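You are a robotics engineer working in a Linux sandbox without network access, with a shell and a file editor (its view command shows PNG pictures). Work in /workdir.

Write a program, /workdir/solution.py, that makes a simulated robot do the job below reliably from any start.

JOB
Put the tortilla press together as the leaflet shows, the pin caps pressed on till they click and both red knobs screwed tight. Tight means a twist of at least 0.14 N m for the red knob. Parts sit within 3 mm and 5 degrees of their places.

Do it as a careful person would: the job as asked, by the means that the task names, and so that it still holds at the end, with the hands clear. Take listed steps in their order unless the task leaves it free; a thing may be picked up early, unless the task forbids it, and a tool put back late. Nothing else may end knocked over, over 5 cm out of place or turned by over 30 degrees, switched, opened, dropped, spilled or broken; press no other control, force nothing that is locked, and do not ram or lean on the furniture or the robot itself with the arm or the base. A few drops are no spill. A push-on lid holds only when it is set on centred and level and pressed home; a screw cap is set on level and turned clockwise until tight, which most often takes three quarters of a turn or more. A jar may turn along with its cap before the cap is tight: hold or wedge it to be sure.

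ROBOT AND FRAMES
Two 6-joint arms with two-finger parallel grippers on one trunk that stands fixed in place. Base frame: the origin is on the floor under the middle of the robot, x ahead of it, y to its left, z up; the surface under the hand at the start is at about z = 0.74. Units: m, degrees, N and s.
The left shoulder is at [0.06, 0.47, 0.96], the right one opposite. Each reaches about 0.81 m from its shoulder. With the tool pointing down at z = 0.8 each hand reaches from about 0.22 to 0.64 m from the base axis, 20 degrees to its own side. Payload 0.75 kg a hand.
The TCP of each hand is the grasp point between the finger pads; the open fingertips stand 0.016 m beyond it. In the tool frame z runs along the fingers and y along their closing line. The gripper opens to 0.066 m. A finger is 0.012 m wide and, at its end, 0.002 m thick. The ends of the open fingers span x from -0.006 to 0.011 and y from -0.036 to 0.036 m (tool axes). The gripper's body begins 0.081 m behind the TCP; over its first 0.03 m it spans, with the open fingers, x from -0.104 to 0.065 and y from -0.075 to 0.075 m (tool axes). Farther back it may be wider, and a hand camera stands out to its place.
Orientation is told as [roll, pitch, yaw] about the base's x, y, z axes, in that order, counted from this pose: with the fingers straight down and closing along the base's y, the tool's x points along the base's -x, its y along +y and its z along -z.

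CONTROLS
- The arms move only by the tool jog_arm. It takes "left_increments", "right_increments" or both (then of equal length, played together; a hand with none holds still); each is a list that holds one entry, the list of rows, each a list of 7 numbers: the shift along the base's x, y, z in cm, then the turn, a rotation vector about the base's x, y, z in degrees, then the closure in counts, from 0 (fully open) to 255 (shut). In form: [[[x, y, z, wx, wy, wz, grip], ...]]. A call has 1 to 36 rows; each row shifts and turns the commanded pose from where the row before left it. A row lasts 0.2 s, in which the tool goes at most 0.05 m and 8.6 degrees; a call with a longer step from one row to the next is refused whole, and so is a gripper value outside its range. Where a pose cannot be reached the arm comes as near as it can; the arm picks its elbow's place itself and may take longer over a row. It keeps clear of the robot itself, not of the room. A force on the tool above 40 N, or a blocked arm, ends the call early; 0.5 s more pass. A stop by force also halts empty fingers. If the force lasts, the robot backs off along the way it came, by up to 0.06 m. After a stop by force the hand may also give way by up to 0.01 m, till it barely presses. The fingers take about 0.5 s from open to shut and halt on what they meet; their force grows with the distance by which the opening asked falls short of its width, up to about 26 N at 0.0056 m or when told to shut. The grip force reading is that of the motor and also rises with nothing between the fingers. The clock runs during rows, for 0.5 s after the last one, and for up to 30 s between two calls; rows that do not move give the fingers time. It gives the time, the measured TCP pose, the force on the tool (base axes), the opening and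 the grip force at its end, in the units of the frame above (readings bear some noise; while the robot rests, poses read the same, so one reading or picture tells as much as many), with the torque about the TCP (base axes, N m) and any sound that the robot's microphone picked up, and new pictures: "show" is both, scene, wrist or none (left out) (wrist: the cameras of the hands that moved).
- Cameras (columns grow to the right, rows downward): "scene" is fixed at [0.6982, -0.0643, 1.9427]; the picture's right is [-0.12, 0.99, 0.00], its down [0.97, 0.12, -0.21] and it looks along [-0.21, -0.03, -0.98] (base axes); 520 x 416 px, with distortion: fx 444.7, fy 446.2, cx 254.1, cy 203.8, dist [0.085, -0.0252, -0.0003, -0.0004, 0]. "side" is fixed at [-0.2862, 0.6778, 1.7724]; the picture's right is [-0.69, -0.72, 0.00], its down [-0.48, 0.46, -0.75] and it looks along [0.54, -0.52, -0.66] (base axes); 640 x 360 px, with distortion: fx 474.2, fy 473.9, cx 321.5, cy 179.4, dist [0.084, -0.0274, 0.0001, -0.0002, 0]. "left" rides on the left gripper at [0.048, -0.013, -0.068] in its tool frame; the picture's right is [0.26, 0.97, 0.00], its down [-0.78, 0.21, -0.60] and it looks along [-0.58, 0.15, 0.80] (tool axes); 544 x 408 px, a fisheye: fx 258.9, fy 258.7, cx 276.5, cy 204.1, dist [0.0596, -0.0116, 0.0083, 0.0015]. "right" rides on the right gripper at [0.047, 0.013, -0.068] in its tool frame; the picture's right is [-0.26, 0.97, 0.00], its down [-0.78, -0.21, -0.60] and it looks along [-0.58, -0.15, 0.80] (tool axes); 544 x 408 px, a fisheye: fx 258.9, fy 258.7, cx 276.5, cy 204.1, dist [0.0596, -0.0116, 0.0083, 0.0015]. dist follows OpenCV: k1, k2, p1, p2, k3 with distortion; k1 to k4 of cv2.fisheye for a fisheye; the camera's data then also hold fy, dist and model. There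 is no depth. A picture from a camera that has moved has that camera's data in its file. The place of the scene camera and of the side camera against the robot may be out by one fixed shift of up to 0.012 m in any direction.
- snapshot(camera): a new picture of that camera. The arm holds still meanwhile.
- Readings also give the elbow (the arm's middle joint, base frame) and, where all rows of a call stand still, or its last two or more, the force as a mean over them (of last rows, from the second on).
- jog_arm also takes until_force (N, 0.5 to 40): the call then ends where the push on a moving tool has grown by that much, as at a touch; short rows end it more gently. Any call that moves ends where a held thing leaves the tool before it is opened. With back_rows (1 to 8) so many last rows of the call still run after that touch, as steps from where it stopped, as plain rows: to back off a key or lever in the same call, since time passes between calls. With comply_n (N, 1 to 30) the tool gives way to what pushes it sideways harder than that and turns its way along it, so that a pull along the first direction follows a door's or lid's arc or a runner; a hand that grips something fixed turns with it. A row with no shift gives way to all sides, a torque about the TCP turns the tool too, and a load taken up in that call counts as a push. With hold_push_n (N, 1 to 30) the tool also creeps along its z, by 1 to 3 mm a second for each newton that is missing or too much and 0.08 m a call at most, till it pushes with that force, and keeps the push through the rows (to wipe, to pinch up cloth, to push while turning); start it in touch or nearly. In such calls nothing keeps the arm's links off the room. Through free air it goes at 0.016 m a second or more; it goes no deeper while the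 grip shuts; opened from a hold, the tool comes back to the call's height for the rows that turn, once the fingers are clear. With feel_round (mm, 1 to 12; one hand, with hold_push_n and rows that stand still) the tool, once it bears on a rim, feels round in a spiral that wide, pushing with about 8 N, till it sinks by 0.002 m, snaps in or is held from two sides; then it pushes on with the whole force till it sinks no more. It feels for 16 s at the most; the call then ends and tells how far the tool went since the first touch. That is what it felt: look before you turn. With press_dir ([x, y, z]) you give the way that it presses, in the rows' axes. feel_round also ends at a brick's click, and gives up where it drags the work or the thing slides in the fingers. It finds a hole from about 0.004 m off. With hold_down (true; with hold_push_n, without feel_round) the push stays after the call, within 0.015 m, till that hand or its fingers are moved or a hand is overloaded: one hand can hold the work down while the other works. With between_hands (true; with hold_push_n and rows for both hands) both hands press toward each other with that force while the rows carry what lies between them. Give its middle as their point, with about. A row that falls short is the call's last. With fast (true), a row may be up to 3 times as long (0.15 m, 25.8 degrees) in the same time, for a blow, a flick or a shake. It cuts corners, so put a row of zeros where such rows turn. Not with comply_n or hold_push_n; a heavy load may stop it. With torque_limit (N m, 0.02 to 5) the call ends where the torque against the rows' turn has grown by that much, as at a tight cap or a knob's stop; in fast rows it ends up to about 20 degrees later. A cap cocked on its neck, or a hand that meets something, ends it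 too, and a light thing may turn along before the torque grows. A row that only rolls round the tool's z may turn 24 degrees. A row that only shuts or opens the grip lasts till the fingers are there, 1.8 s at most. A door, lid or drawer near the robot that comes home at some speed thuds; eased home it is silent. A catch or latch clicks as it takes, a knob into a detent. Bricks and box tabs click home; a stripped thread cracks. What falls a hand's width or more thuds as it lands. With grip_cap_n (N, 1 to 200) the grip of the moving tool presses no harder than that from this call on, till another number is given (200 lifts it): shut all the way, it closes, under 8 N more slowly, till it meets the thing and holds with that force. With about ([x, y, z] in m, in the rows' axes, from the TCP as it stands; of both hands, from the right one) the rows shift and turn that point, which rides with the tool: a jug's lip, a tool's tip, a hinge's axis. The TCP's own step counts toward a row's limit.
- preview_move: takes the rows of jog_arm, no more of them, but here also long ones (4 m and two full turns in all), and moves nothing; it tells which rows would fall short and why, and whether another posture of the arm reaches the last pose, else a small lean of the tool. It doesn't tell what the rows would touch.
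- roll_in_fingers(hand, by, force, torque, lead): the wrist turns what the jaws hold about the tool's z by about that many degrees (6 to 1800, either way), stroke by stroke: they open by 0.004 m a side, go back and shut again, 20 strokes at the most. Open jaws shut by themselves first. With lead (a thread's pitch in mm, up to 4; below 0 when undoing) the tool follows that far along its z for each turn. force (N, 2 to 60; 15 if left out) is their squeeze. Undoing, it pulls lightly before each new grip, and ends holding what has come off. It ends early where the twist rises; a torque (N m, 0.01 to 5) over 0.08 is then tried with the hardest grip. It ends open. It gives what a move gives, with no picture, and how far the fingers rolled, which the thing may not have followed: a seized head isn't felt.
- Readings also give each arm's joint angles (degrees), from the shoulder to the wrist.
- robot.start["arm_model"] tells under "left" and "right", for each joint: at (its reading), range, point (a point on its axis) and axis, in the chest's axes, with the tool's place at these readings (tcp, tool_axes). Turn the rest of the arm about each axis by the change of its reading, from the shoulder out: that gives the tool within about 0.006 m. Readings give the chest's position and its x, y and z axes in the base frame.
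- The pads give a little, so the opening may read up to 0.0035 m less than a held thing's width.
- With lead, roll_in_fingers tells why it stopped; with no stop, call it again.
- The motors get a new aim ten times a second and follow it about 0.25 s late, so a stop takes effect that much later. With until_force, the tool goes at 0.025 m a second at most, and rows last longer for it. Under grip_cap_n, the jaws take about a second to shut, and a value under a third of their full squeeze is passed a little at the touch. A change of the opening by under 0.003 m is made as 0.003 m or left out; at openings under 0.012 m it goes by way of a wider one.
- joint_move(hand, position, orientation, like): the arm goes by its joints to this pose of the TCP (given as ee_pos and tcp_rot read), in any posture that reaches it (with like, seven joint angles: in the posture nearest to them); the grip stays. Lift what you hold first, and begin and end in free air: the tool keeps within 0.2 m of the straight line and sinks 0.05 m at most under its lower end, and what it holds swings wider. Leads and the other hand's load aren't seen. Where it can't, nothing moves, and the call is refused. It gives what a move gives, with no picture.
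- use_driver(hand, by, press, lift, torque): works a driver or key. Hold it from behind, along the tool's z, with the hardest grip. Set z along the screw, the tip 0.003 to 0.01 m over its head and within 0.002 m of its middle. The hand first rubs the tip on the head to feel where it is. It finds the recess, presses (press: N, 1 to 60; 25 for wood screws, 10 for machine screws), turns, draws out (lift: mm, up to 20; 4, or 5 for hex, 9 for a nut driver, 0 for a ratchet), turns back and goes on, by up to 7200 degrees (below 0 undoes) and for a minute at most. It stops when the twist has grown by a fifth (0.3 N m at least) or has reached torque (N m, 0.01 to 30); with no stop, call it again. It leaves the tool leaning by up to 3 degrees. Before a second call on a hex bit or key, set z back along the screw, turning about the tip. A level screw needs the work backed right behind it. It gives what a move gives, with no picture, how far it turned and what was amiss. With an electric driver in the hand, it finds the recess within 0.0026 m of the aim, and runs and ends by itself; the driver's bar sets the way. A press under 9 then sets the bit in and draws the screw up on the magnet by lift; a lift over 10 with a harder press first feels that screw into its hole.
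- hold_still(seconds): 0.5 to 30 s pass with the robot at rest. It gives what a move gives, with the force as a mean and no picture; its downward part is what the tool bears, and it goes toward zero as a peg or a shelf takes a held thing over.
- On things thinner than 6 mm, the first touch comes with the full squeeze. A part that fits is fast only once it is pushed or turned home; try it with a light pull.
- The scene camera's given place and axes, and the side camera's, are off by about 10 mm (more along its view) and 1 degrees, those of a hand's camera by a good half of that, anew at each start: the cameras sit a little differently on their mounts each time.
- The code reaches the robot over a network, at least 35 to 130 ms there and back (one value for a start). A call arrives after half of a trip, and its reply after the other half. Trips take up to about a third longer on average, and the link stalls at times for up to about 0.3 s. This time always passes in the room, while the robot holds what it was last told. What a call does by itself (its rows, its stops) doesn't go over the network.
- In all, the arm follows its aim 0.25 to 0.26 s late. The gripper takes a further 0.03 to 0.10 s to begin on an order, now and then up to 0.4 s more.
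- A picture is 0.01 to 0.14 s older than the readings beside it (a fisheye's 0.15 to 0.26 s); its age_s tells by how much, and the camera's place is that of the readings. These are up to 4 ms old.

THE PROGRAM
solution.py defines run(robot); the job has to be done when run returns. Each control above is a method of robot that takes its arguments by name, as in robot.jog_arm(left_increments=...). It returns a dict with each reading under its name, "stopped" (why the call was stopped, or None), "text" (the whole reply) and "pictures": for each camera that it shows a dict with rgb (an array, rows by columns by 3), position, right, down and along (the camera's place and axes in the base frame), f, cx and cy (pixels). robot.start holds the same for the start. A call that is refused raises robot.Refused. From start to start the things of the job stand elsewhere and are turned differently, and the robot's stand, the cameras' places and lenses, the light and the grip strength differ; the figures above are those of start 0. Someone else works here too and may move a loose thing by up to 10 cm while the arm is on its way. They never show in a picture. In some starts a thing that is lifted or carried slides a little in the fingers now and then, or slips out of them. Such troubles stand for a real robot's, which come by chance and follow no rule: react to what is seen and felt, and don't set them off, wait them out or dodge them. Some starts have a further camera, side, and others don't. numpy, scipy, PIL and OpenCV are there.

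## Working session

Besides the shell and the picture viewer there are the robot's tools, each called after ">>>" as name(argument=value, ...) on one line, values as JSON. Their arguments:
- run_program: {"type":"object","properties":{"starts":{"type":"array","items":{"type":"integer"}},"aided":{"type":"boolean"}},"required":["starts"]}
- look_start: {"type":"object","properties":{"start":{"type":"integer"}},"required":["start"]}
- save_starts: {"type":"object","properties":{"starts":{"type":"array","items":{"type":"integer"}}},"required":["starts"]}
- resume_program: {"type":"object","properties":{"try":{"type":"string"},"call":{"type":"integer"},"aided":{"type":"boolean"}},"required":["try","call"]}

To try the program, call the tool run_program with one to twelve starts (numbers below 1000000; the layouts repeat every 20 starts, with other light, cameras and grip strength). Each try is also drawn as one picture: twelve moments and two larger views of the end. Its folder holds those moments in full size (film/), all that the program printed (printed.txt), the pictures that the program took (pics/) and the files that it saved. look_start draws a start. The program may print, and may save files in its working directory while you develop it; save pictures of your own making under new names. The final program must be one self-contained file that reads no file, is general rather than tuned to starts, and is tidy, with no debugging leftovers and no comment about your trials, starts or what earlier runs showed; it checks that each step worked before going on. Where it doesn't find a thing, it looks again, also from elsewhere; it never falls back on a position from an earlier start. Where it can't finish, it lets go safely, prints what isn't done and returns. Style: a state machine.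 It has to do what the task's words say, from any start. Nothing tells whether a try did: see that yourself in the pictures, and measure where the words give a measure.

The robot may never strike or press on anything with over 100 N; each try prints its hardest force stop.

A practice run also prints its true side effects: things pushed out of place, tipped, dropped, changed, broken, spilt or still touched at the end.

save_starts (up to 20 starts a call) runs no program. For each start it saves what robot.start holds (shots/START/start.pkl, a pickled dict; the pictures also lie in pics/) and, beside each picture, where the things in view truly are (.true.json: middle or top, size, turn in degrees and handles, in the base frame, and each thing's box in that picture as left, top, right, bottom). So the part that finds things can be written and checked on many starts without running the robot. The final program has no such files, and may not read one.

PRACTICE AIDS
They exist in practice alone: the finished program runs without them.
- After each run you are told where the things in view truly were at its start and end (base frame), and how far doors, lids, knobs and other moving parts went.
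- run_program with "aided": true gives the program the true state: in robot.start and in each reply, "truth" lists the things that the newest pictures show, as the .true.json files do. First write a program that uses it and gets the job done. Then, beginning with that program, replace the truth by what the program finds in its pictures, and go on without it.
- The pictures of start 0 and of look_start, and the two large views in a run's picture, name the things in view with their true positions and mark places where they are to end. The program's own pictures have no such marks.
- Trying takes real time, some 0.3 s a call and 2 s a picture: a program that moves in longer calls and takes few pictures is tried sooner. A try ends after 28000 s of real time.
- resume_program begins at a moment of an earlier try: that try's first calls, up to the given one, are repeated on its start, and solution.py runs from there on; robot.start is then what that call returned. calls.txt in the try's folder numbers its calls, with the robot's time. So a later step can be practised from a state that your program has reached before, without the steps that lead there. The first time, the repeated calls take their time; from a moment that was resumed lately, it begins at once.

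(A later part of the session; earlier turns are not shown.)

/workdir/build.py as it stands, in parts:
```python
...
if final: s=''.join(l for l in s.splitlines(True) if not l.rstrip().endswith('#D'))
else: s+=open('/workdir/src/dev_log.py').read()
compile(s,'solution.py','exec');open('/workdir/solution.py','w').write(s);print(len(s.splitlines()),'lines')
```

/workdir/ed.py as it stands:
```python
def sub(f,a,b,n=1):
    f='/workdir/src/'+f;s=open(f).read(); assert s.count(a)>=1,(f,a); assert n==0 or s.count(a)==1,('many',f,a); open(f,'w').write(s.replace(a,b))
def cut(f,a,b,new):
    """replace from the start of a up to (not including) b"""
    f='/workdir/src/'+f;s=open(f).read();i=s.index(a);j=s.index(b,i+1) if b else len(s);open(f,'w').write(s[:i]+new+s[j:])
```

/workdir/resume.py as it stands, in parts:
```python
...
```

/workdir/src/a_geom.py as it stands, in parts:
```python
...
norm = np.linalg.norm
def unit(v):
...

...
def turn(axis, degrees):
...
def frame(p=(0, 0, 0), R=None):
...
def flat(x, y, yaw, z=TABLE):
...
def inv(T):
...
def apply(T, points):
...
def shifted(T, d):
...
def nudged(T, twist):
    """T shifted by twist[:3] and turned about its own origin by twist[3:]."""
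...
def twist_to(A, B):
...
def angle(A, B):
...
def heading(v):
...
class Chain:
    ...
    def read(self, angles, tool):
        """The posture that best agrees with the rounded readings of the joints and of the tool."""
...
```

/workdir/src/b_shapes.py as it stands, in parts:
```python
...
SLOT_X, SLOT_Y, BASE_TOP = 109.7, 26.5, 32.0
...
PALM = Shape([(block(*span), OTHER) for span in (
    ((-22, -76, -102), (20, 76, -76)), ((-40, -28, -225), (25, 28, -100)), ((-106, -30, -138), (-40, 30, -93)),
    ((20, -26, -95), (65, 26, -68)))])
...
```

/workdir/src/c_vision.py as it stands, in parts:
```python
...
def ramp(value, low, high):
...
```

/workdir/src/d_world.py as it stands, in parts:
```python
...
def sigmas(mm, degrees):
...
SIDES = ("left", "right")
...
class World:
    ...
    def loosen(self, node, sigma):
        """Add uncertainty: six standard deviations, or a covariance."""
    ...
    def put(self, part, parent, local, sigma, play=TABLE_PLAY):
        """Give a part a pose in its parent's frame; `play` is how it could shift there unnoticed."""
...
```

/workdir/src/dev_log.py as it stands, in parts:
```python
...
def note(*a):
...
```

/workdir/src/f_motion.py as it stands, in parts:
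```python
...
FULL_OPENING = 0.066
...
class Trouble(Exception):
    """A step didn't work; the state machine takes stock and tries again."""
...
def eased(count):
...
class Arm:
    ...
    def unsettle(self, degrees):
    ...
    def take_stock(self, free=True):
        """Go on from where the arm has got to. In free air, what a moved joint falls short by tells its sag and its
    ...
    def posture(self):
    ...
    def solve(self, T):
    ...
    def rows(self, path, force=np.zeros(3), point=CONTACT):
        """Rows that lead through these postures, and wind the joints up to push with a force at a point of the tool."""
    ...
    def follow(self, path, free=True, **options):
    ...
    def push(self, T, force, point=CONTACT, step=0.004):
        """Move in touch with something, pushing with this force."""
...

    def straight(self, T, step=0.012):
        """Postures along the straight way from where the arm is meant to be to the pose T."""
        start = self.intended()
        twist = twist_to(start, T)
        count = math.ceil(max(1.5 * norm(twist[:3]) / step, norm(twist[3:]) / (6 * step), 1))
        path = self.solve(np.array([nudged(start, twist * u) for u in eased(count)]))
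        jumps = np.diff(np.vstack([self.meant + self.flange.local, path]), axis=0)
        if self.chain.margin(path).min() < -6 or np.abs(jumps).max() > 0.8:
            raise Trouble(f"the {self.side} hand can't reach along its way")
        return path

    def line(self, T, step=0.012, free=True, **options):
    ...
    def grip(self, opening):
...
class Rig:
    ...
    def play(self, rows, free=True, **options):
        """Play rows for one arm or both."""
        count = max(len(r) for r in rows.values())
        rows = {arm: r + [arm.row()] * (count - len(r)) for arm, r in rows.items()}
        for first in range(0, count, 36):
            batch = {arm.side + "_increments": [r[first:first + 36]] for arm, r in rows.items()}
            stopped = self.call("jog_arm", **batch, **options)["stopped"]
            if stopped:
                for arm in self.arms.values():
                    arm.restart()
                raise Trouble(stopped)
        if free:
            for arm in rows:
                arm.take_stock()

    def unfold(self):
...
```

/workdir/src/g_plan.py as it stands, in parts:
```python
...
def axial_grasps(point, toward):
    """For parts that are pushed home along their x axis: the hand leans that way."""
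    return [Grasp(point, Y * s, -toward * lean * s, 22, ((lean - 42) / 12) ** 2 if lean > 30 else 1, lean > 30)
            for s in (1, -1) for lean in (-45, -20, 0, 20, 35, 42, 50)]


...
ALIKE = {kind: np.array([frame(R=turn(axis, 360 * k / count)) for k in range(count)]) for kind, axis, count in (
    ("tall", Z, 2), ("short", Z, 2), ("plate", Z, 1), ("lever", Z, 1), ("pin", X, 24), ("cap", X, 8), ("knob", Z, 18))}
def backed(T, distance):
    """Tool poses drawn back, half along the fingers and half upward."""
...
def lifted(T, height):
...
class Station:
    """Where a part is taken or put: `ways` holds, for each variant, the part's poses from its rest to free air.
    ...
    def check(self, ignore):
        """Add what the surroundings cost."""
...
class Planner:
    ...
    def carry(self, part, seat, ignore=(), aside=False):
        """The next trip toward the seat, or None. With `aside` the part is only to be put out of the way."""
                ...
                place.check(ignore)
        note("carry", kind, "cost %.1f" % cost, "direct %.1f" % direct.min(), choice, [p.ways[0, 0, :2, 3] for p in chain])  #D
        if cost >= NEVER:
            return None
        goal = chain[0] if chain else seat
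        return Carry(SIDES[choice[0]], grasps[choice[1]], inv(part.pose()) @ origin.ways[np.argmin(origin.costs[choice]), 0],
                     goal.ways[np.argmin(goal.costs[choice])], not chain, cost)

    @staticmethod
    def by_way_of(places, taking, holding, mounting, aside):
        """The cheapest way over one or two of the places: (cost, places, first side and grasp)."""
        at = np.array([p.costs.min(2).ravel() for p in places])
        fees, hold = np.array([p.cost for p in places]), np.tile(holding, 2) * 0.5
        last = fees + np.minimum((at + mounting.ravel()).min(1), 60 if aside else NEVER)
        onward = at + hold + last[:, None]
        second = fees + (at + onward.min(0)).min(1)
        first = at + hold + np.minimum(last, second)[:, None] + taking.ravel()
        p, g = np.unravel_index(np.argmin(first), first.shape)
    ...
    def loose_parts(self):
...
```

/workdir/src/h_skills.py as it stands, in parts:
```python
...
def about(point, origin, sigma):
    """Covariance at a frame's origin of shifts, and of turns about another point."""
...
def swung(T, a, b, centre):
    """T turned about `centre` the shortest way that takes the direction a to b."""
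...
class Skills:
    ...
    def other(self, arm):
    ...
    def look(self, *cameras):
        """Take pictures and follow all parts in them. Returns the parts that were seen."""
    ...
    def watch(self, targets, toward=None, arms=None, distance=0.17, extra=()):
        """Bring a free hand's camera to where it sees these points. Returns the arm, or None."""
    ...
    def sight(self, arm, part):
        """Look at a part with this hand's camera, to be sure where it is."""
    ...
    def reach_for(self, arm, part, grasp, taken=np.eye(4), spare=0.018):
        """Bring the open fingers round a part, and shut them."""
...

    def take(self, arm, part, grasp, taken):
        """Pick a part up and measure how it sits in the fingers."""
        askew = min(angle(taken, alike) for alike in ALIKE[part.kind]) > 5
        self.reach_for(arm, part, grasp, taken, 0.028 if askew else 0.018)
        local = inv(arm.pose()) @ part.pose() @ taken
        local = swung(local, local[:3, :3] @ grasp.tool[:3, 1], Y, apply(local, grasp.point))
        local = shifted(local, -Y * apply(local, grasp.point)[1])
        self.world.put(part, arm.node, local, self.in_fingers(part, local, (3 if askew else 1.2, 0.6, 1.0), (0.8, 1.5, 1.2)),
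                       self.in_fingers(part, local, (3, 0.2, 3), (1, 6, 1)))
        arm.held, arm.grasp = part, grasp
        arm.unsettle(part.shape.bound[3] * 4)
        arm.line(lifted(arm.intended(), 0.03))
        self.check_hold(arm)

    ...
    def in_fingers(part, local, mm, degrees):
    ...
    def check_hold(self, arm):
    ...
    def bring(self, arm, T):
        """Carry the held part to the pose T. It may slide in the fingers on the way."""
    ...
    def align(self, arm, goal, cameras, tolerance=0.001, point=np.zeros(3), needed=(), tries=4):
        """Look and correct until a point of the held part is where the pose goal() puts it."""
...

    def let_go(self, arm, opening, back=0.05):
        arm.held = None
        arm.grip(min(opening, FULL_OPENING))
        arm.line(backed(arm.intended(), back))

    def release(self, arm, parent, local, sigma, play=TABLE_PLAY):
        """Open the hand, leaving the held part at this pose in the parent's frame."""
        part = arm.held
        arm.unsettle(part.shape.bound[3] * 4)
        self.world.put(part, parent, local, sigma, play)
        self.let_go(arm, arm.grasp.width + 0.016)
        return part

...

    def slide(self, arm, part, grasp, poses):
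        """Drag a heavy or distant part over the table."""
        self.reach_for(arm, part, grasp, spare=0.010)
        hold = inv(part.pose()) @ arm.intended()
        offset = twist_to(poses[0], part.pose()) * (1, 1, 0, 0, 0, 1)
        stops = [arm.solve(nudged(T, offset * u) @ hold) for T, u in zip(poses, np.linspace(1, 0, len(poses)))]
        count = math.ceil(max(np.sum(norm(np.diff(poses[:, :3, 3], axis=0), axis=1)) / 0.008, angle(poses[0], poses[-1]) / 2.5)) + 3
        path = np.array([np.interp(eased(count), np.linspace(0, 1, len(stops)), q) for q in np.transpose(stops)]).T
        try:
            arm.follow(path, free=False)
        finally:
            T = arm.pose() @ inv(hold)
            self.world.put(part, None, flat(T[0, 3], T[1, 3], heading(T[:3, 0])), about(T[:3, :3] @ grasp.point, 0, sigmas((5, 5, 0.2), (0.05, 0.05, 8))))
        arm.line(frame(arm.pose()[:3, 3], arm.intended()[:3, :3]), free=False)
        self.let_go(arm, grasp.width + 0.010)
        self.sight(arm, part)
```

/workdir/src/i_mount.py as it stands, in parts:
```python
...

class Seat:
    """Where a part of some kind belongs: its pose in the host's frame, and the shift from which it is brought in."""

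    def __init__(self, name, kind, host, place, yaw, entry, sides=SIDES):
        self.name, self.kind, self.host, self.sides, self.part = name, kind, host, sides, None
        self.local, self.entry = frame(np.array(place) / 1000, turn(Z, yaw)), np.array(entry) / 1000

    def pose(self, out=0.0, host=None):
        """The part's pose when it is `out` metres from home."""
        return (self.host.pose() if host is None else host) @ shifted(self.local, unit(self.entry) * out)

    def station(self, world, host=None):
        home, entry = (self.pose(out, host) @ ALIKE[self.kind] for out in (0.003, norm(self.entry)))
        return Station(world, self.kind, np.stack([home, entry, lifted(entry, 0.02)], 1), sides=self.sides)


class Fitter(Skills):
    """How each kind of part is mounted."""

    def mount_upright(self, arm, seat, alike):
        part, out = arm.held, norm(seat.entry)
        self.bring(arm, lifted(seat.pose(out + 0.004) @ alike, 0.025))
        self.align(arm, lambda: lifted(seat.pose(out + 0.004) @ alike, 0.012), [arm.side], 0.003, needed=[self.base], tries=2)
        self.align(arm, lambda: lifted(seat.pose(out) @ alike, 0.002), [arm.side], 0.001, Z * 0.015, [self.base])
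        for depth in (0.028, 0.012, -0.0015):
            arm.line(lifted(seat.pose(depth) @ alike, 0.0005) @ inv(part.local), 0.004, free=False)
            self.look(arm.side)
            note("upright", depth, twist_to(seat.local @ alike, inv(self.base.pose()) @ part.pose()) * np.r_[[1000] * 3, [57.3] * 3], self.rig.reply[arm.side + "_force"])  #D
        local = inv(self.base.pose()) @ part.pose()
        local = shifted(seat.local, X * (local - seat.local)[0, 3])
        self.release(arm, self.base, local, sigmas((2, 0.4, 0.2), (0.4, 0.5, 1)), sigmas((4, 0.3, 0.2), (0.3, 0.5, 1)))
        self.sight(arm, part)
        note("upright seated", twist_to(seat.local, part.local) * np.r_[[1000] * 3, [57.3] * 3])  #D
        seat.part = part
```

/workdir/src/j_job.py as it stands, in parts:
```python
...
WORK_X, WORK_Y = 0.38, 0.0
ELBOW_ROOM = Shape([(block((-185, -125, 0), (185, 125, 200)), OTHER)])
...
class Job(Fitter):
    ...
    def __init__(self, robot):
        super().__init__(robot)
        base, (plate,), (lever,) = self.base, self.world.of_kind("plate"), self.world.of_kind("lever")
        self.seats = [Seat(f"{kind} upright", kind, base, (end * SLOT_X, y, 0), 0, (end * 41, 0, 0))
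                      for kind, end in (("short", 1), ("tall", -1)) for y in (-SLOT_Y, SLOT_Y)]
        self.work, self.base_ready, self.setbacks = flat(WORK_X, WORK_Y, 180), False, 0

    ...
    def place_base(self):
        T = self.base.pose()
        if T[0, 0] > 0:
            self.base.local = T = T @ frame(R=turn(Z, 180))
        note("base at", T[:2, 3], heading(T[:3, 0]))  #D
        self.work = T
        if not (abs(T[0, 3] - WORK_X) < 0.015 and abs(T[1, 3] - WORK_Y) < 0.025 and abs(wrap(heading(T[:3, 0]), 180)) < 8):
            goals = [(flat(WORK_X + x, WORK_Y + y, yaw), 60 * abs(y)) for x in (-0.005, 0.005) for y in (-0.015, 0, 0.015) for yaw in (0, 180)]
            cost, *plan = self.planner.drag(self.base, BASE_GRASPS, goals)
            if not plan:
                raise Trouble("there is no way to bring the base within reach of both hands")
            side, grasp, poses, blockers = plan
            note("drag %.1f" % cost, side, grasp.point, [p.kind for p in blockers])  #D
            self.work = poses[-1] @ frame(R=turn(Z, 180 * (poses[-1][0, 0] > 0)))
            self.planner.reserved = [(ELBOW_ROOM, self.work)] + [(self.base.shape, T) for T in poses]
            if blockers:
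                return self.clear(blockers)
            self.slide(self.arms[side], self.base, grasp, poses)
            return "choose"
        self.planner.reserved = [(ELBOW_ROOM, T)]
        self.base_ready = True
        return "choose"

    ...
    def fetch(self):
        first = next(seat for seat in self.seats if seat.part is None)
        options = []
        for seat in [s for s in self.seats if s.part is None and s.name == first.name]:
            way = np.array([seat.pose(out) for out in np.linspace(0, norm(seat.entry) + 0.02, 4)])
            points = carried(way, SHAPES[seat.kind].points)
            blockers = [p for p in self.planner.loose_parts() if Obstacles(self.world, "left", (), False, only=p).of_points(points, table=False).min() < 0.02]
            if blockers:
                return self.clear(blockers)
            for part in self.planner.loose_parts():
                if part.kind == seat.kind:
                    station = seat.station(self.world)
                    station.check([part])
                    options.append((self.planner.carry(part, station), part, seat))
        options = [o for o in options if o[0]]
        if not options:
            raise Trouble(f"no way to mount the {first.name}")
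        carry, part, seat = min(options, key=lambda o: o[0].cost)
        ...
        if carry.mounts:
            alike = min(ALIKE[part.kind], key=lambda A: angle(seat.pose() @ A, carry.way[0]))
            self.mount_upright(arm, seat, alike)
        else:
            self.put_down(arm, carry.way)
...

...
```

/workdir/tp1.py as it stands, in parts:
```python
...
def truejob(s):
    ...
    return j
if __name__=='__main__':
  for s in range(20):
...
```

```bash
cd /workdir && export OMP_NUM_THREADS=1 && python3 - <<'E'
from ed import *
sub('f_motion.py','''        if free:
            for arm in rows:
                arm.take_stock()
''','''        for arm in rows:
            arm.take_stock(free)
''')
# skills
cut('h_skills.py','    def take(self, arm','    @staticmethod\n    def in_fingers','''    def grab(self, arm, part, grasp, taken):
        """Take hold of a part; from now on it is followed in the hand's frame."""
        askew = min(angle(taken, alike) for alike in ALIKE[part.kind]) > 5
        self.reach_for(arm, part, grasp, taken, 0.028 if askew else 0.018)
        local = inv(arm.pose()) @ part.pose() @ taken
        local = swung(local, local[:3, :3] @ grasp.tool[:3, 1], Y, apply(local, grasp.point))
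        local = shifted(local, -Y * apply(local, grasp.point)[1])
        self.world.put(part, arm.node, local, self.in_fingers(part, local, (3 if askew else 1.2, 0.6, 1.0), (0.8, 1.5, 1.2)),
                       self.in_fingers(part, local, (3, 0.2, 3), (1, 6, 1)))
        arm.held, arm.grasp = part, grasp

    def take(self, arm, part, grasp, taken):
        self.grab(arm, part, grasp, taken)
        arm.unsettle(part.shape.bound[3] * 4)
        arm.line(lifted(arm.pose(), 0.03))
        self.check_hold(arm)

''')
cut('h_skills.py','    def slide(self',None,'''    def slide(self, arm, part, grasp, poses, force):
        """Drag a heavy or distant part over the table, which takes about this force."""
        self.reach_for(arm, part, grasp, spare=0.010)
        hold = inv(part.pose()) @ arm.pose()
        offset = twist_to(poses[0], part.pose()) * (1, 1, 0, 0, 0, 1)
        stops = [arm.solve(nudged(T, offset * u) @ hold) for T, u in zip(poses, np.linspace(1, 0, len(poses)))]
        count = math.ceil(max(np.sum(norm(np.diff(poses[:, :3, 3], axis=0), axis=1)) / 0.008, angle(poses[0], poses[-1]) / 2.5)) + 4
        path = np.array([np.interp(eased(count), np.linspace(0, 1, len(stops)), q) for q in np.transpose(stops)]).T
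        pulls = unit(np.gradient(arm.chain.pose(path)[:, :3, 3], axis=0)) * force * ramp(np.arange(count), -1, 3)[:, None]
        try:
            self.rig.play({arm: [row for q, pull in zip(path, pulls) for row in arm.rows([q], pull)]}, free=False)
        finally:
            T = arm.pose() @ inv(hold)
            self.world.put(part, None, flat(T[0, 3], T[1, 3], heading(T[:3, 0])),
                           about(T[:3, :3] @ grasp.point, 0, sigmas((5, 5, 0.2), (0.05, 0.05, 8))))
        self.let_go(arm, grasp.width + 0.010)
        self.sight(arm, part)


''')
cut('h_skills.py','    def let_go(self','    def release(self','''    def let_go(self, arm, opening, back=0.05):
        arm.relax()
        arm.held = None
        arm.grip(min(opening, FULL_OPENING))
        arm.line(backed(arm.pose(), back))

''')
sub('f_motion.py','''    def straight(self, T''','''    def relax(self):
        """Stop pressing, so that the hand doesn't jump when it opens."""
        if np.abs(self.strain).max() > 0.002:
            self.follow([self.posture()] * 2, free=False)

    def straight(self, T''')
sub('j_job.py','self.slide(self.arms[side], self.base, grasp, poses)','self.slide(self.arms[side], self.base, grasp, poses, 6.0)')
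cut('i_mount.py','class Seat:',None,'''class Seat:
    """Where a part of some kind belongs: its pose in the host's frame, and the shift from which it is brought in.
    `lead` is the point of the part that has to find its way."""

    def __init__(self, name, kind, host, place, yaw, entry, lead, sides=SIDES):
        self.name, self.kind, self.host, self.sides, self.part = name, kind, host, sides, None
        self.local, self.lead = frame(np.array(place) / 1000, turn(Z, yaw)), np.array(lead) / 1000
        self.outward, self.depth = unit(np.array(entry)), norm(entry) / 1000

    def pose(self, out=0.0, host=None):
        """The part's pose when it is `out` metres from home."""
        return (self.host.pose() if host is None else host) @ shifted(self.local, self.outward * out)

    def inward(self):
        return -self.host.pose()[:3, :3] @ self.outward

    def offset(self, part, point=np.zeros(3)):
        """How far a point of the part is from its place, in the host's frame."""
        return apply(inv(self.host.pose()) @ part.pose(), point) - apply(self.local, point)

    def out(self, part):
        return self.offset(part) @ self.outward

    def goal(self, part, out, rise=0.0):
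        """The pose `out` metres from home that is turned most like the part."""
        poses = lifted(self.pose(out), rise) @ ALIKE[self.kind]
        return poses[np.argmax(np.einsum("nij,ij->n", poses[:, :3, :3], part.pose()[:3, :3]))]

    def station(self, world, host=None):
        home, entry = (self.pose(out, host) @ ALIKE[self.kind] for out in (0.003, self.depth))
        return Station(world, self.kind, np.stack([home, entry, lifted(entry, 0.025)], 1), sides=self.sides)


class Fitter(Skills):
    """How each kind of part is mounted."""

    def approach(self, arm, seat, way, cameras=None, rise=0.0):
        """Bring the held part to where its way in begins."""
        part, cameras = arm.held, cameras or [arm.side]
        self.bring(arm, way[-1])
        self.align(arm, lambda: seat.goal(part, seat.depth + 0.003, 0.01), cameras, 0.003, needed=[seat.host], tries=2)
        self.align(arm, lambda: seat.goal(part, seat.depth, rise), cameras, 0.001, seat.lead, [seat.host])

    def feed(self, arm, seat, until, force, most, step, rise=0.0, cameras=None):
        """Push the held part along its way in till it is `until` from home; where it sticks, push harder."""
        part = arm.held
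        while seat.out(part) > until + 0.0007:
            out = seat.out(part)
            if force > most:
                return False
            goal = seat.goal(part, max(out - step, until - 0.0007), rise)
            arm.push(goal @ inv(part.local), seat.inward() * force, apply(part.local, seat.lead))
            self.check_hold(arm)
            self.world.loosen(self.base, sigmas((0.25, 0.25, 0), (0, 0, 0.1)))
            self.look(*cameras or [arm.side])
            note("feed %.1f" % force, dev_pose(seat, part), self.rig.reply[arm.side + "_force"])  #D
            force += 1.0 * (out - seat.out(part) < 0.35 * min(step, out - until + 0.002))
        return True

    def leave(self, arm, seat, keep, sigma, play):
        """Let go of the held part. It keeps its offset from home along the axes marked in `keep`."""
        part = arm.held
        offset = twist_to(seat.goal(part, 0.0), part.pose()).reshape(2, 3) @ seat.host.pose()[:3, :3]
        turned_by = inv(seat.pose()) @ seat.goal(part, 0.0)
        self.release(arm, seat.host, nudged(seat.local, offset.ravel() * keep), sigma, play)
        self.sight(arm, part)
        note("left", part.kind, dev_pose(seat, part))  #D
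        return turned_by

    def mount_upright(self, arm, seat, way):
        part, grasp = arm.held, arm.grasp
        self.approach(arm, seat, way, rise=0.0015)
        for attempt in range(3):
            self.feed(arm, seat, 0.028, 0.3, 3, 0.007, 0.0008)
            self.feed(arm, seat, 0.0, 1.5, 6, 0.006, 0.0008)
            arm.push(seat.goal(part, -0.0005, 0.0008) @ inv(part.local), seat.inward() * 3.5)
            taken = self.leave(arm, seat, (1, 0, 0, 0, 0, 0), sigmas((2, 0.4, 0.2), (0.4, 0.5, 1)), sigmas((4, 0.3, 0.2), (0.3, 0.5, 1)))
            if seat.out(part) < 0.0013:
                return
            self.grab(arm, part, grasp, taken)
        raise Trouble(f"the {seat.name} won't go home")

    def mount_bar(self, arm, seat, way):
        """The plate or the lever: lowered between two uprights so that its hole lines up with theirs."""
        part, grasp = arm.held, arm.grasp
        self.approach(arm, seat, way)
        for out in (0.027, 0.015):
            arm.line(seat.goal(part, out) @ inv(part.local), 0.004)
            self.look(arm.side)
            note("lower", dev_pose(seat, part))  #D
        for attempt in range(3):
            self.align(arm, lambda: seat.goal(part, 0.004), [arm.side], 0.0009, seat.lead, [seat.host])
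            arm.push(seat.goal(part, -0.001) @ inv(part.local), -Z * 2.0)
            note("down", dev_pose(seat, part))  #D
            taken = self.leave(arm, seat, (1, 1, 0, 0, 0, 1), sigmas((1.5, 1.5, 0.3), (0.15, 0.15, 0.7)), sigmas((3, 3, 0.2), (0.1, 0.1, 1.5)))
            if norm(seat.offset(part, seat.lead)) < 0.002 and norm(seat.offset(part)) < 0.002:
                return
            self.grab(arm, part, grasp, taken)
        raise Trouble(f"the {seat.name} won't sit right")

    def mount_pin(self, arm, seat, way):
        part = arm.held
        self.bring(arm, way[-1])
        tip, hand = apply(seat.pose(seat.depth), seat.lead), inv(part.local)
        room = [(PALM, seat.goal(part, out) @ hand) for out in (0.0, 0.05, seat.depth)]
        watcher = self.watch([tip - seat.inward() * d for d in (0.0, 0.03)], unit(Z * 0.5 - self.base.pose()[:3, 0] * np.sign(-seat.local[0, 3])), [self.other(arm)], extra=room)
        cameras = SIDES if watcher else [arm.side]
        self.approach(arm, seat, way, cameras)
        self.feed(arm, seat, 0.07, 0.5, 4, 0.006, cameras=cameras)
        self.feed(arm, seat, 0.002, 2.0, 9, 0.007, cameras=cameras)
        self.leave(arm, seat, (0, 1, 0, 0, 0, 0), sigmas((0.6, 2, 0.5), (0.5, 0.01, 0.5)), sigmas((0.5, 5, 0.5), (0.5, 0.01, 0.5)))
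        if seat.out(part) > 0.006:
            raise Trouble(f"the {seat.name} won't go through")


''')
cut('j_job.py','''        self.seats = [Seat(''','''        self.work, self.base_ready''','''        self.seats = [Seat(f"{kind} upright", kind, base, (end * SLOT_X, y, 0), 0, (end * 41, 0, 0), (0, 0, 15))
                      for kind, end in (("short", 1), ("tall", -1)) for y in (-SLOT_Y, SLOT_Y)]
        for kind, place, hole, x, z in (("plate", (0, 0, 32), (110, 0, 32), SLOT_X, 64), ("lever", (16, 0, 78), (-126, 0, 13), -SLOT_X, 92)):
            self.seats += [Seat(kind, kind, base, place, 0, (0, 0, 40 + 17 * (kind == "plate")), hole),
                           Seat(f"{kind}'s pin", "pin", base, (x, -42.5, z), 90, (0, -93, 0), (93, 0, 0), ["left"])]
''')
sub('j_job.py','norm(seat.entry) + 0.02','seat.depth + 0.02')
sub('j_job.py','''            alike = min(ALIKE[part.kind], key=lambda A: angle(seat.pose() @ A, carry.way[0]))
            self.mount_upright(arm, seat, alike)
''','''            mount = {"tall": self.mount_upright, "short": self.mount_upright, "plate": self.mount_bar, "lever": self.mount_bar, "pin": self.mount_pin}
            mount[part.kind](arm, seat, carry.way)
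            seat.part = part
''')
sub('g_plan.py','''((lean - 42) / 12) ** 2 if lean > 30 else 1, lean > 30)
            for s in (1, -1) for lean in (-45, -20, 0, 20, 35, 42, 50)]''','''((lean - 32) / 12) ** 2 if lean > 22 else 1, lean > 22)
            for s in (1, -1) for lean in (-45, -20, 0, 15, 26, 32, 39, 48)]''')
open('/workdir/src/dev_log.py','a').write('''def dev_pose(seat, part):
    R = seat.host.pose()[:3, :3]
    t = twist_to(seat.goal(part, 0.0), part.pose()).reshape(2, 3) @ R * [[1000], [57.3]]
    return "at %s rot %s lead %s" % (t[0].round(1), t[1].round(1), (seat.offset(part, seat.lead) * 1000).round(1))
''')
E
python3 build.py; rm -f resume.py; cat > tp2.py <<'E'
exec(open('/workdir/tp1.py').read().split("if __name__")[0])
for s in range(20):
    j=truejob(s);W=j.world;j.base.local=flat(WORK_X,WORK_Y,180);o=[]
    for p in j.planner.loose_parts():
        if abs(p.pose()[0,3]-WORK_X)<0.19 and abs(p.pose()[1,3])<0.13 and p.kind not in('plate','lever','pin'):p.local=flat(0.3,0.5,0)
    j.planner.reserved=[(ELBOW_ROOM,j.base.pose())]
    for seat in j.seats:
        c=[]
        for part in j.planner.loose_parts():
            if part.kind==seat.kind:
                st=seat.station(W);st.check([part]);c.append((j.planner.carry(part,st),part))
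        ok=[x for x in c if x[0]];carry,part=min(ok,key=lambda x:x[0].cost) if ok else c[0]
        o.append('%s %s'%(seat.kind[:2],'%s%.0f%s'%(carry.side[0],carry.cost,'' if carry.mounts else '*') if carry else 'NONE(%.0f)'%st.costs.min()))
        W.put(part,seat.host,seat.local,sigmas(1,1))
    print(s,' | '.join(o),flush=True)
E
time python3 tp2.py
```

```text
2220 lines
0 sh r0 | sh l1 | ta l3 | ta l13* | pl r3 | pi l4 | le NONE(0) | pi l3
1 sh r0 | sh r6 | ta l6 | ta l16* | pl r3 | pi l4 | le l13* | pi l3
2 sh r0 | sh r1 | ta l3 | ta l13* | pl r3 | pi l5 | le l2 | pi l5
3 sh r0 | sh r0 | ta l4 | ta l13* | pl r0 | pi l6 | le NONE(0) | pi l7
4 sh r0 | sh r0 | ta l6 | ta l14* | pl r1 | pi l8 | le NONE(0) | pi l13*
5 sh r0 | sh r0 | ta r12 | ta l18* | pl r0 | pi l7 | le NONE(0) | pi l13*
6 sh r1 | sh r5 | ta l7 | ta r14 | pl r0 | pi l4 | le NONE(0) | pi l4
7 sh r0 | sh r0 | ta l3 | ta l13* | pl r1 | pi l4 | le l5 | pi l4
8 sh r0 | sh l1 | ta l3 | ta l13* | pl r2 | pi l7 | le NONE(0) | pi l13*
9 sh r0 | sh r0 | ta l4 | ta l13* | pl r3 | pi l4 | le NONE(0) | pi l3
10 sh r1 | sh l1 | ta l3 | ta l13* | pl r1 | pi l5 | le NONE(0) | pi l4
11 sh r0 | sh r0 | ta l3 | ta l17* | pl r1 | pi l4 | le l3 | pi l3
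12 sh r0 | sh r0 | ta l4 | ta l17* | pl r2 | pi l4 | le l3 | pi l3
13 sh r0 | sh r7 | ta l4 | ta l13* | pl r4 | pi l4 | le l6 | pi l3
14 sh r0 | sh r1 | ta l3 | ta l12* | pl r2 | pi l5 | le NONE(0) | pi l5
15 sh r2 | sh r6 | ta l3 | ta l14* | pl r5 | pi l5 | le l5 | pi l4
16 sh r0 | sh r0 | ta l4 | ta l12* | pl r0 | pi l4 | le l3 | pi l3
17 sh r0 | sh r1 | ta l4 | ta l13* | pl r11* | pi l4 | le NONE(0) | pi l3
18 sh r0 | sh r0 | ta l3 | ta l13* | pl r0 | pi l4 | le NONE(0) | pi l4
19 sh r0 | sh l10* | ta l3 | ta l24* | pl r0 | pi l4 | le l4 | pi l4
real	0m17.429s
user	0m17.170s
sys	0m0.160s
```

>>> run_program(starts=[12,16])

```text
start 12: the program ran to its end; ended at 344 s after 226 calls; force stops 0; side effects: none; picture: runs/017_start12/film.png
truly, at the start (base frame, m): press base middle [0.439, -0.037, 0.756], turned 10.0 degrees; short upright middle [0.421, -0.184, 0.781], turned -11.0 degrees; tall upright middle [0.635, 0.081, 0.795], turned -27.0 degrees; short upright middle [0.43, -0.291, 0.781], turned 179.0 degrees; tall upright middle [0.618, 0.297, 0.795], turned -180.0 degrees; pressing plate middle [0.629, -0.506, 0.763], turned -24.0 degrees; press lever middle [0.611, 0.188, 0.759], turned 180.0 degrees; hinge pin middle [0.463, 0.336, 0.761], turned -66.0 degrees; hinge pin middle [0.486, 0.285, 0.761], turned -66.0 degrees; red knob middle [0.62, -0.234, 0.758], turned -106.0 degrees; red knob middle [0.386, 0.123, 0.758], turned 68.0 degrees; pin cap middle [0.481, -0.341, 0.751], turned -60.0 degrees; pin cap middle [0.367, -0.489, 0.751], turned -103.0 degrees; pin rest middle [0.477, 0.311, 0.751], turned -66.0 degrees
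truly, at the end (base frame, m): press base middle [0.342, 0.001, 0.756], turned -2.0 degrees; short upright middle [0.232, -0.021, 0.781], turned -2.0 degrees; tall upright middle [0.463, -0.03, 0.795], turned 178.0 degrees; short upright middle [0.234, 0.031, 0.781], turned -2.0 degrees; tall upright middle [0.483, 0.021, 0.795], turned 177.0 degrees; pressing plate middle [0.629, -0.506, 0.763], turned -24.0 degrees; press lever middle [0.611, 0.188, 0.759], turned 180.0 degrees; hinge pin middle [0.463, 0.336, 0.761], turned -66.0 degrees; hinge pin middle [0.486, 0.285, 0.761], turned -66.0 degrees; red knob middle [0.62, -0.234, 0.758], turned -106.0 degrees; red knob middle [0.386, 0.123, 0.758], turned 68.0 degrees; pin cap middle [0.481, -0.341, 0.751], turned -60.0 degrees; pin cap middle [0.367, -0.489, 0.751], turned -103.0 degrees; pin rest middle [0.477, 0.311, 0.751], turned -66.0 degrees
Setback: the tall isn't where it was.
Setback: no way to mount the tall upright.
Setback: no way to mount the tall upright.
Setback: no way to mount the tall upright.

start 16: the program ran to its end; ended at 420 s after 273 calls; force stops 0; side effects: press plate is still touched; picture: runs/017_start16/film.png
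truly, at the start (base frame, m): press base middle [0.524, -0.065, 0.756], turned -95.0 degrees; short upright middle [0.522, -0.246, 0.781], turned 10.0 degrees; tall upright middle [0.383, -0.048, 0.795], turned -31.0 degrees; short upright middle [0.328, -0.25, 0.781], turned 25.0 degrees; tall upright middle [0.39, 0.053, 0.795], turned -69.0 degrees; pressing plate middle [0.612, -0.45, 0.763], turned -170.0 degrees; press lever middle [0.589, 0.17, 0.759], turned 180.0 degrees; hinge pin middle [0.346, 0.279, 0.761], turned -79.0 degrees; hinge pin middle [0.357, 0.224, 0.761], turned -79.0 degrees; red knob middle [0.316, -0.405, 0.758], turned 133.0 degrees; red knob middle [0.58, 0.285, 0.758], turned 133.0 degrees; pin cap middle [0.378, -0.313, 0.751], turned -66.0 degrees; pin cap middle [0.37, -0.439, 0.751], turned -67.0 degrees; pin rest middle [0.354, 0.252, 0.751], turned -79.0 degrees; leaflet middle [0.774, -0.076, 0.873], turned -91.0 degrees
truly, at the end (base frame, m): press base middle [0.369, 0.023, 0.756], turned -179.0 degrees; short upright middle [0.26, -0.005, 0.781], turned -179.0 degrees; tall upright middle [0.479, 0.052, 0.795], turned 1.0 degrees; short upright middle [0.259, 0.047, 0.781], turned 1.0 degrees; tall upright middle [0.48, 0.0, 0.795], turned 1.0 degrees; pressing plate middle [0.349, 0.021, 0.862], turned -179.0 degrees; press lever middle [0.589, 0.17, 0.759], turned 180.0 degrees; hinge pin middle [0.346, 0.279, 0.761], turned -79.0 degrees; hinge pin middle [0.357, 0.224, 0.761], turned -79.0 degrees; red knob middle [0.316, -0.405, 0.758], turned 133.0 degrees; red knob middle [0.58, 0.285, 0.758], turned 133.0 degrees; pin cap middle [0.378, -0.313, 0.751], turned -66.0 degrees; pin cap middle [0.37, -0.439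, 0.751], turned -67.0 degrees; pin rest middle [0.354, 0.252, 0.751], turned -79.0 degrees; leaflet middle [0.774, -0.076, 0.873], turned -91.0 degrees
Setback: can't make out the base.
```

```bash
cd /workdir && cat > nt.sh <<'E'
#!/bin/bash
# nt.sh run from to [all]
awk -v a=$2 -v b=$3 '{n=substr($1,2)+0; if(n>=a&&n<=b)print}' /workdir/runs/$1/notes.txt | if [ -z "$4" ]; then grep -v "candidate\|look\|settled\|final\|STATE choose"; else grep -v "candidate\|final"; fi | sed 's/np.int64//g;s/array//g;s/  */ /g;s/\[ /[/g' | cut -c1-${W:-150}
E
chmod +x nt.sh; ./nt.sh 017_start12 0 300 | grep -v "align\|carry" | tail -62
```

```text
[53 103] feed 0.3 at [29.6 -0.5 1.1] rot [0.2 0. 0.3] lead [29.6 -0.5 1.1] [-3.4, -7.2, 1.6]
[55 104] feed 1.3 at [29.2 -0.5 0.9] rot [0.1 0.1 0.4] lead [29.2 -0.5 0.9] [-2.0, 1.5, -1.4]
[57 106] feed 2.3 at [23.5 0.2 1.5] rot [-0. 0.3 -0.4] lead [23.6 0.2 1.5] [-2.3, -3.1, -6.2]
[59 108] feed 1.5 at [12.2 0.1 1.3] rot [-0.1 0.2 -0.3] lead [12.3 0.1 1.3] [-2.0, -6.9, 0.9]
[61 110] feed 1.5 at [1.4 0.1 1.3] rot [-0.1 0.2 -0.3] lead [1.5 0.1 1.3] [-2.2, -6.2, -0.4]
[63 112] feed 1.5 at [0.2 -0.3 1. ] rot [0.2 -0. -0. ] lead [0.2 -0.3 1. ] [-5.8, -7.4, 1.9]
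[68 118] left short at [0.5 0.2 0.1] rot [0.2 0.2 0. ] lead [0.5 0.1 0.1]
[70 122] == STATE fetch
[76 134] gripped short 29.0 force 29.8
[87 154] feed 0.3 at [33.4 0.8 0.4] rot [0.2 0. -0.2] lead [33.4 0.7 0.4] [-2.2, -6.3, -0.4]
[89 157] feed 0.3 at [25.9 0.4 0.2] rot [0.1 0.1 -0.2] lead [25.9 0.3 0.2] [-2.6, -6.9, 0.5]
[91 159] feed 1.5 at [17.2 0.5 0.6] rot [0.1 -0. -0.1] lead [17.2 0.5 0.6] [-3.8, -5.6, -2.1]
[93 161] feed 1.5 at [8.8 0.5 0.4] rot [0.1 -0. -0.2] lead [8.8 0.4 0.4] [-3.2, -6.0, -1.5]
[95 163] feed 1.5 at [-0.1 0.4 0.3] rot [0.1 -0.1 -0.2] lead [-0.1 0.3 0.3] [-3.9, -6.9, -0.8]
[100 170] shifted base right 0.45 2.0 -> 0.99 1.9 [-9.326 0.916 0.79 -0.068 -0.169 0.169]
[100 170] shifted short right 0.49 1.5 -> 0.94 2.1 [7.709 -1.613 -1.839 0.039 -0.205 0.008]
[100 170] left short at [-0.3 0.2 0.2] rot [0.1 0.2 -0.1] lead [-0.2 0.2 0.2]
[102 175] == STATE fetch
[104 182] shifted rest left 0.40 1.1 -> 0.86 1.8 [-4.662 -3.304 -6.195 -0.099 0.678 -0.143]
[110 189] gripped tall 29.0 force 29.4
[122 204] feed 0.3 at [-33.6 0.5 0.4] rot [-0.1 -0. 0.2] lead [-33.6 0.5 0.4] [8.8, -5.4, -3.0]
[124 206] feed 0.3 at [-27.2 -0.5 0.3] rot [-0.2 -0.2 0.3] lead [-27.2 -0.4 0.3] [8.2, -5.6, -3.4]
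[126 208] feed 1.5 at [-20.4 -0.5 0.3] rot [-0.3 -0. -0.1] lead [-20.4 -0.4 0.3] [8.2, -5.0, -1.4]
[128 210] feed 1.5 at [-14.1 -0. 0.1] rot [-0.3 0. -0.3] lead [-14.1 0. 0.1] [8.9, -4.8, -1.9]
[130 212] feed 1.5 at [-7.8 -0.5 0.3] rot [-0.4 0. -0.3] lead [-7.8 -0.4 0.3] [8.2, -4.1, -2.9]
[132 214] feed 1.5 at [-1.2 -0.8 0.2] rot [-0.2 -0.1 -0.3] lead [-1.3 -0.7 0.2] [6.9, -3.0, -3.0]
[134 216] feed 1.5 at [-0.4 -1. 0.2] rot [-0.2 0.1 -0.3] lead [-0.3 -0.9 0.2] [9.8, -5.8, -3.9]
[139 222] left tall at [-1.4 -0.6 0.1] rot [-0.1 -0.1 0.4] lead [-1.5 -0.6 0.1]
[148 232] gripped tall 29.0 force 30.3
[150 234] feed 1.5 at [-0.4 -2.5 -0. ] rot [-1.4 0. 0.1] lead [-0.4 -2.1 -0. ] [10.0, -6.0, -4.6]
[155 240] left tall at [-0.9 -0.6 -0. ] rot [-0.1 0.2 -0. ] lead [-0.9 -0.6 -0. ]
[157 245] == STATE fetch
[163 256] gripped tall 19.6 force 29.7
[175 280] == STATE fetch
[181 289] gripped tall 29.0 force 30.0
[196 311] feed 0.3 at [-33.5 -0.1 1.8] rot [-0.2 -0.1 -0.1] lead [-33.5 -0.1 1.8] [2.3, 0.6, -2.9]
[198 313] feed 0.3 at [-27. -0.2 1.7] rot [0. -0.1 0.3] lead [-27.1 -0.2 1.7] [8.9, 5.9, -2.8]
[200 315] feed 1.5 at [-21.3 0.1 1.7] rot [-0.2 0.2 0.2] lead [-21.3 0.1 1.7] [8.9, 5.6, -1.5]
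[202 317] feed 1.5 at [-19.7 0.8 1.6] rot [-0.3 0.4 0.1] lead [-19.6 0.9 1.6] [11.0, 5.7, -2.5]
[204 319] feed 2.5 at [-18.3 1. 1.6] rot [-0.2 0.4 -0. ] lead [-18.2 1. 1.6] [10.5, 4.2, -2.5]
[206 321] feed 3.5 at [-15.2 0.7 1.6] rot [0. 0.4 0.2] lead [-15.1 0.7 1.6] [10.4, 5.0, -2.7]
[208 323] shifted base right 0.51 2.9 -> 0.89 1.1 [-4.248 1.818 0.456 0.138 0.038 0.526]
[208 323] shifted tall right 0.25 1.0 -> 0.78 1.6 [4.639 -0.468 -0.441 -0.231 0.131 0.023]
[208 323] feed 3.5 at [-15.4 0.1 1.4] rot [0.1 0.2 0.4] lead [-15.3 0.1 1.4] [11.0, 4.2, -2.5]
[210 325] feed 4.5 at [-10.2 0.5 1.3] rot [0.1 0.6 0.1] lead [-10.1 0.4 1.3] [10.9, 4.6, -1.5]
[212 327] shifted base right 0.64 1.2 -> 0.98 2.4 [-10.364 2.169 1.589 0.169 -0.001 0.448]
[212 327] feed 4.5 at [-13.7 0.3 1.2] rot [0. -0. 0.6] lead [-13.7 0.3 1.2] [9.9, 4.8, -2.6]
[214 329] shifted tall right 0.26 1.3 -> 0.91 3.4 [10.52 -1.079 -1.316 -0.177 0.013 -0.191]
[214 329] feed 5.5 at [-4.3 0.1 1.2] rot [-0.3 0.1 0.2] lead [-4.2 0.2 1.2] [10.9, 3.3, -1.2]
[216 331] feed 5.5 at [5.6 0.1 1.1] rot [0.2 -0.4 0.5] lead [5.5 0.1 1.1] [10.4, 3.8, -2.0]
[221 337] shifted base right 0.54 1.2 -> 0.95 2.5 [-12.141 1.747 1.733 0.015 0.062 0.176]
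[221 337] shifted tall right 0.09 1.0 -> 0.90 3.6 [11.827 -2.176 -2.197 0.132 -0.354 0.961]
[222 338] TROUBLE <run_path>.Lost: the tall isn't where it was ['run', 'fetch', 'mount_upright', 'leave', 'sight']
[222 338] == STATE recover
[224 344] == STATE fetch
[224 344] TROUBLE <run_path>.Trouble: no way to mount the tall upright ['run', 'fetch']
[224 344] == STATE recover
[225 344] == STATE fetch
[225 344] TROUBLE <run_path>.Trouble: no way to mount the tall upright ['run', 'fetch']
[225 344] == STATE recover
[226 344] == STATE fetch
[226 344] TROUBLE <run_path>.Trouble: no way to mount the tall upright ['run', 'fetch']
```

```bash
cd /workdir && ./nt.sh 017_start16 0 300 | grep "left\|STATE\|TROUB\|shifted\|drag" | tr '\n' ';' | cut -c1-2500; echo; ./nt.sh 017_start16 255 300 all
```

```text
[0 0] == STATE survey;[15 27] calibrate left [219, 214, 224, 214, 205, 209];[18 42] shifted rest scene 0.56 1.2 -> 0.73 2.1 [1.574 10.941 -1.81 0.006 0.052 -0.201];[18 42] == STATE place_base;[18 42] drag 17.5 right [0.118 0. 0.026] ['tall', 'tall'];[41 92] == STATE place_base;[41 92] drag 13.0 right [0.118 0. 0.026] ['tall'];[43 101] shifted rest left 0.62 1.1 -> 0.95 1.1 [1.899 -3.968 -2.637 0.081 -0.36 0.551];[62 131] == STATE place_base;[62 131] drag 10.2 right [0.118 0. 0.026] [];[76 160] == STATE place_base;[77 160] == STATE fetch;[110 207] left short at [0.2 0.1 0.1] rot [0.3 0.2 0.2] lead [0.2 0. 0.1];[112 211] == STATE fetch;[126 235] shifted lever right 0.51 1.1 -> 0.84 0.6 [0.517 1.591 1.319 -0.026 1.224 -1.611];[141 250] left short at [0.3 0.2 -0. ] rot [-0.2 0.2 0.2] lead [0.4 0.2 -0. ];[143 256] shifted lever scene 0.76 4.7 -> 0.77 0.7 [1.766 1.339 -0.226 -0.008 0.582 2.208];[143 256] == STATE fetch;[196 317] left tall at [0.3 0. 0.3] rot [-0.4 0.6 -0.1] lead [0.5 0.1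 0.3];[198 322] == STATE fetch;[258 391] left tall at [-0.1 -0.2 0.1] rot [0.1 0.3 -0.6] lead [0. -0.2 0.1];[260 397] == STATE fetch;[273 420] TROUBLE <run_path>.Lost: can't make out the base ['run', 'fetch', 'mount_bar', 'approach', 'align'];[273 420] == STATE recover;

[258 391] look left base:0.98/191/0.7 lever:0.95/47/0.4 rest:0.87/35/0.5 tall:0.98/73/1.3 tall:0.89/73/1.5 short:0.86/37/1.1 pin:0.67/22/1.6
[258 391] left tall at [-0.1 -0.2 0.1] rot [0.1 0.3 -0.6] lead [0. -0.2 0.1]
[258 391] == STATE choose
[260 397] look scene 
[260 397] == STATE fetch
[260 397] carry plate cost 0.8 direct 0.8 ((1), (12)) []
[262 402] look right plate:0.85/174/3.4
[264 404] look right plate:0.84/184/2.3
[264 404] settled right 0 1.1
[265 406] settled right 0 0.9
[266 407] gripped plate 29.8 force 24.8
[270 418] look right rest:1.00/11/2.7 pin:0.72/37/1.1 cap:0.95/17/1.1 plate:0.81/210/2.1
[270 418] align plate 0 19.4 [1.333 -4.67 -18.323 -0.397 -0.249 -0.349] ['base']
[272 420] settled right 1 2.6
[273 420] look right !rest:0.50/14/2.2 pin:0.69/25/0.8 cap:1.00/17/0.5 plate:0.80/211/0.6
[273 420] align plate 1 1.7 [1.236 0.923 0.107 0.196 0.067 -0.082] ['base']
[273 420] TROUBLE <run_path>.Lost: can't make out the base ['run', 'fetch', 'mount_bar', 'approach', 'align']
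[273 420] == STATE recover
```

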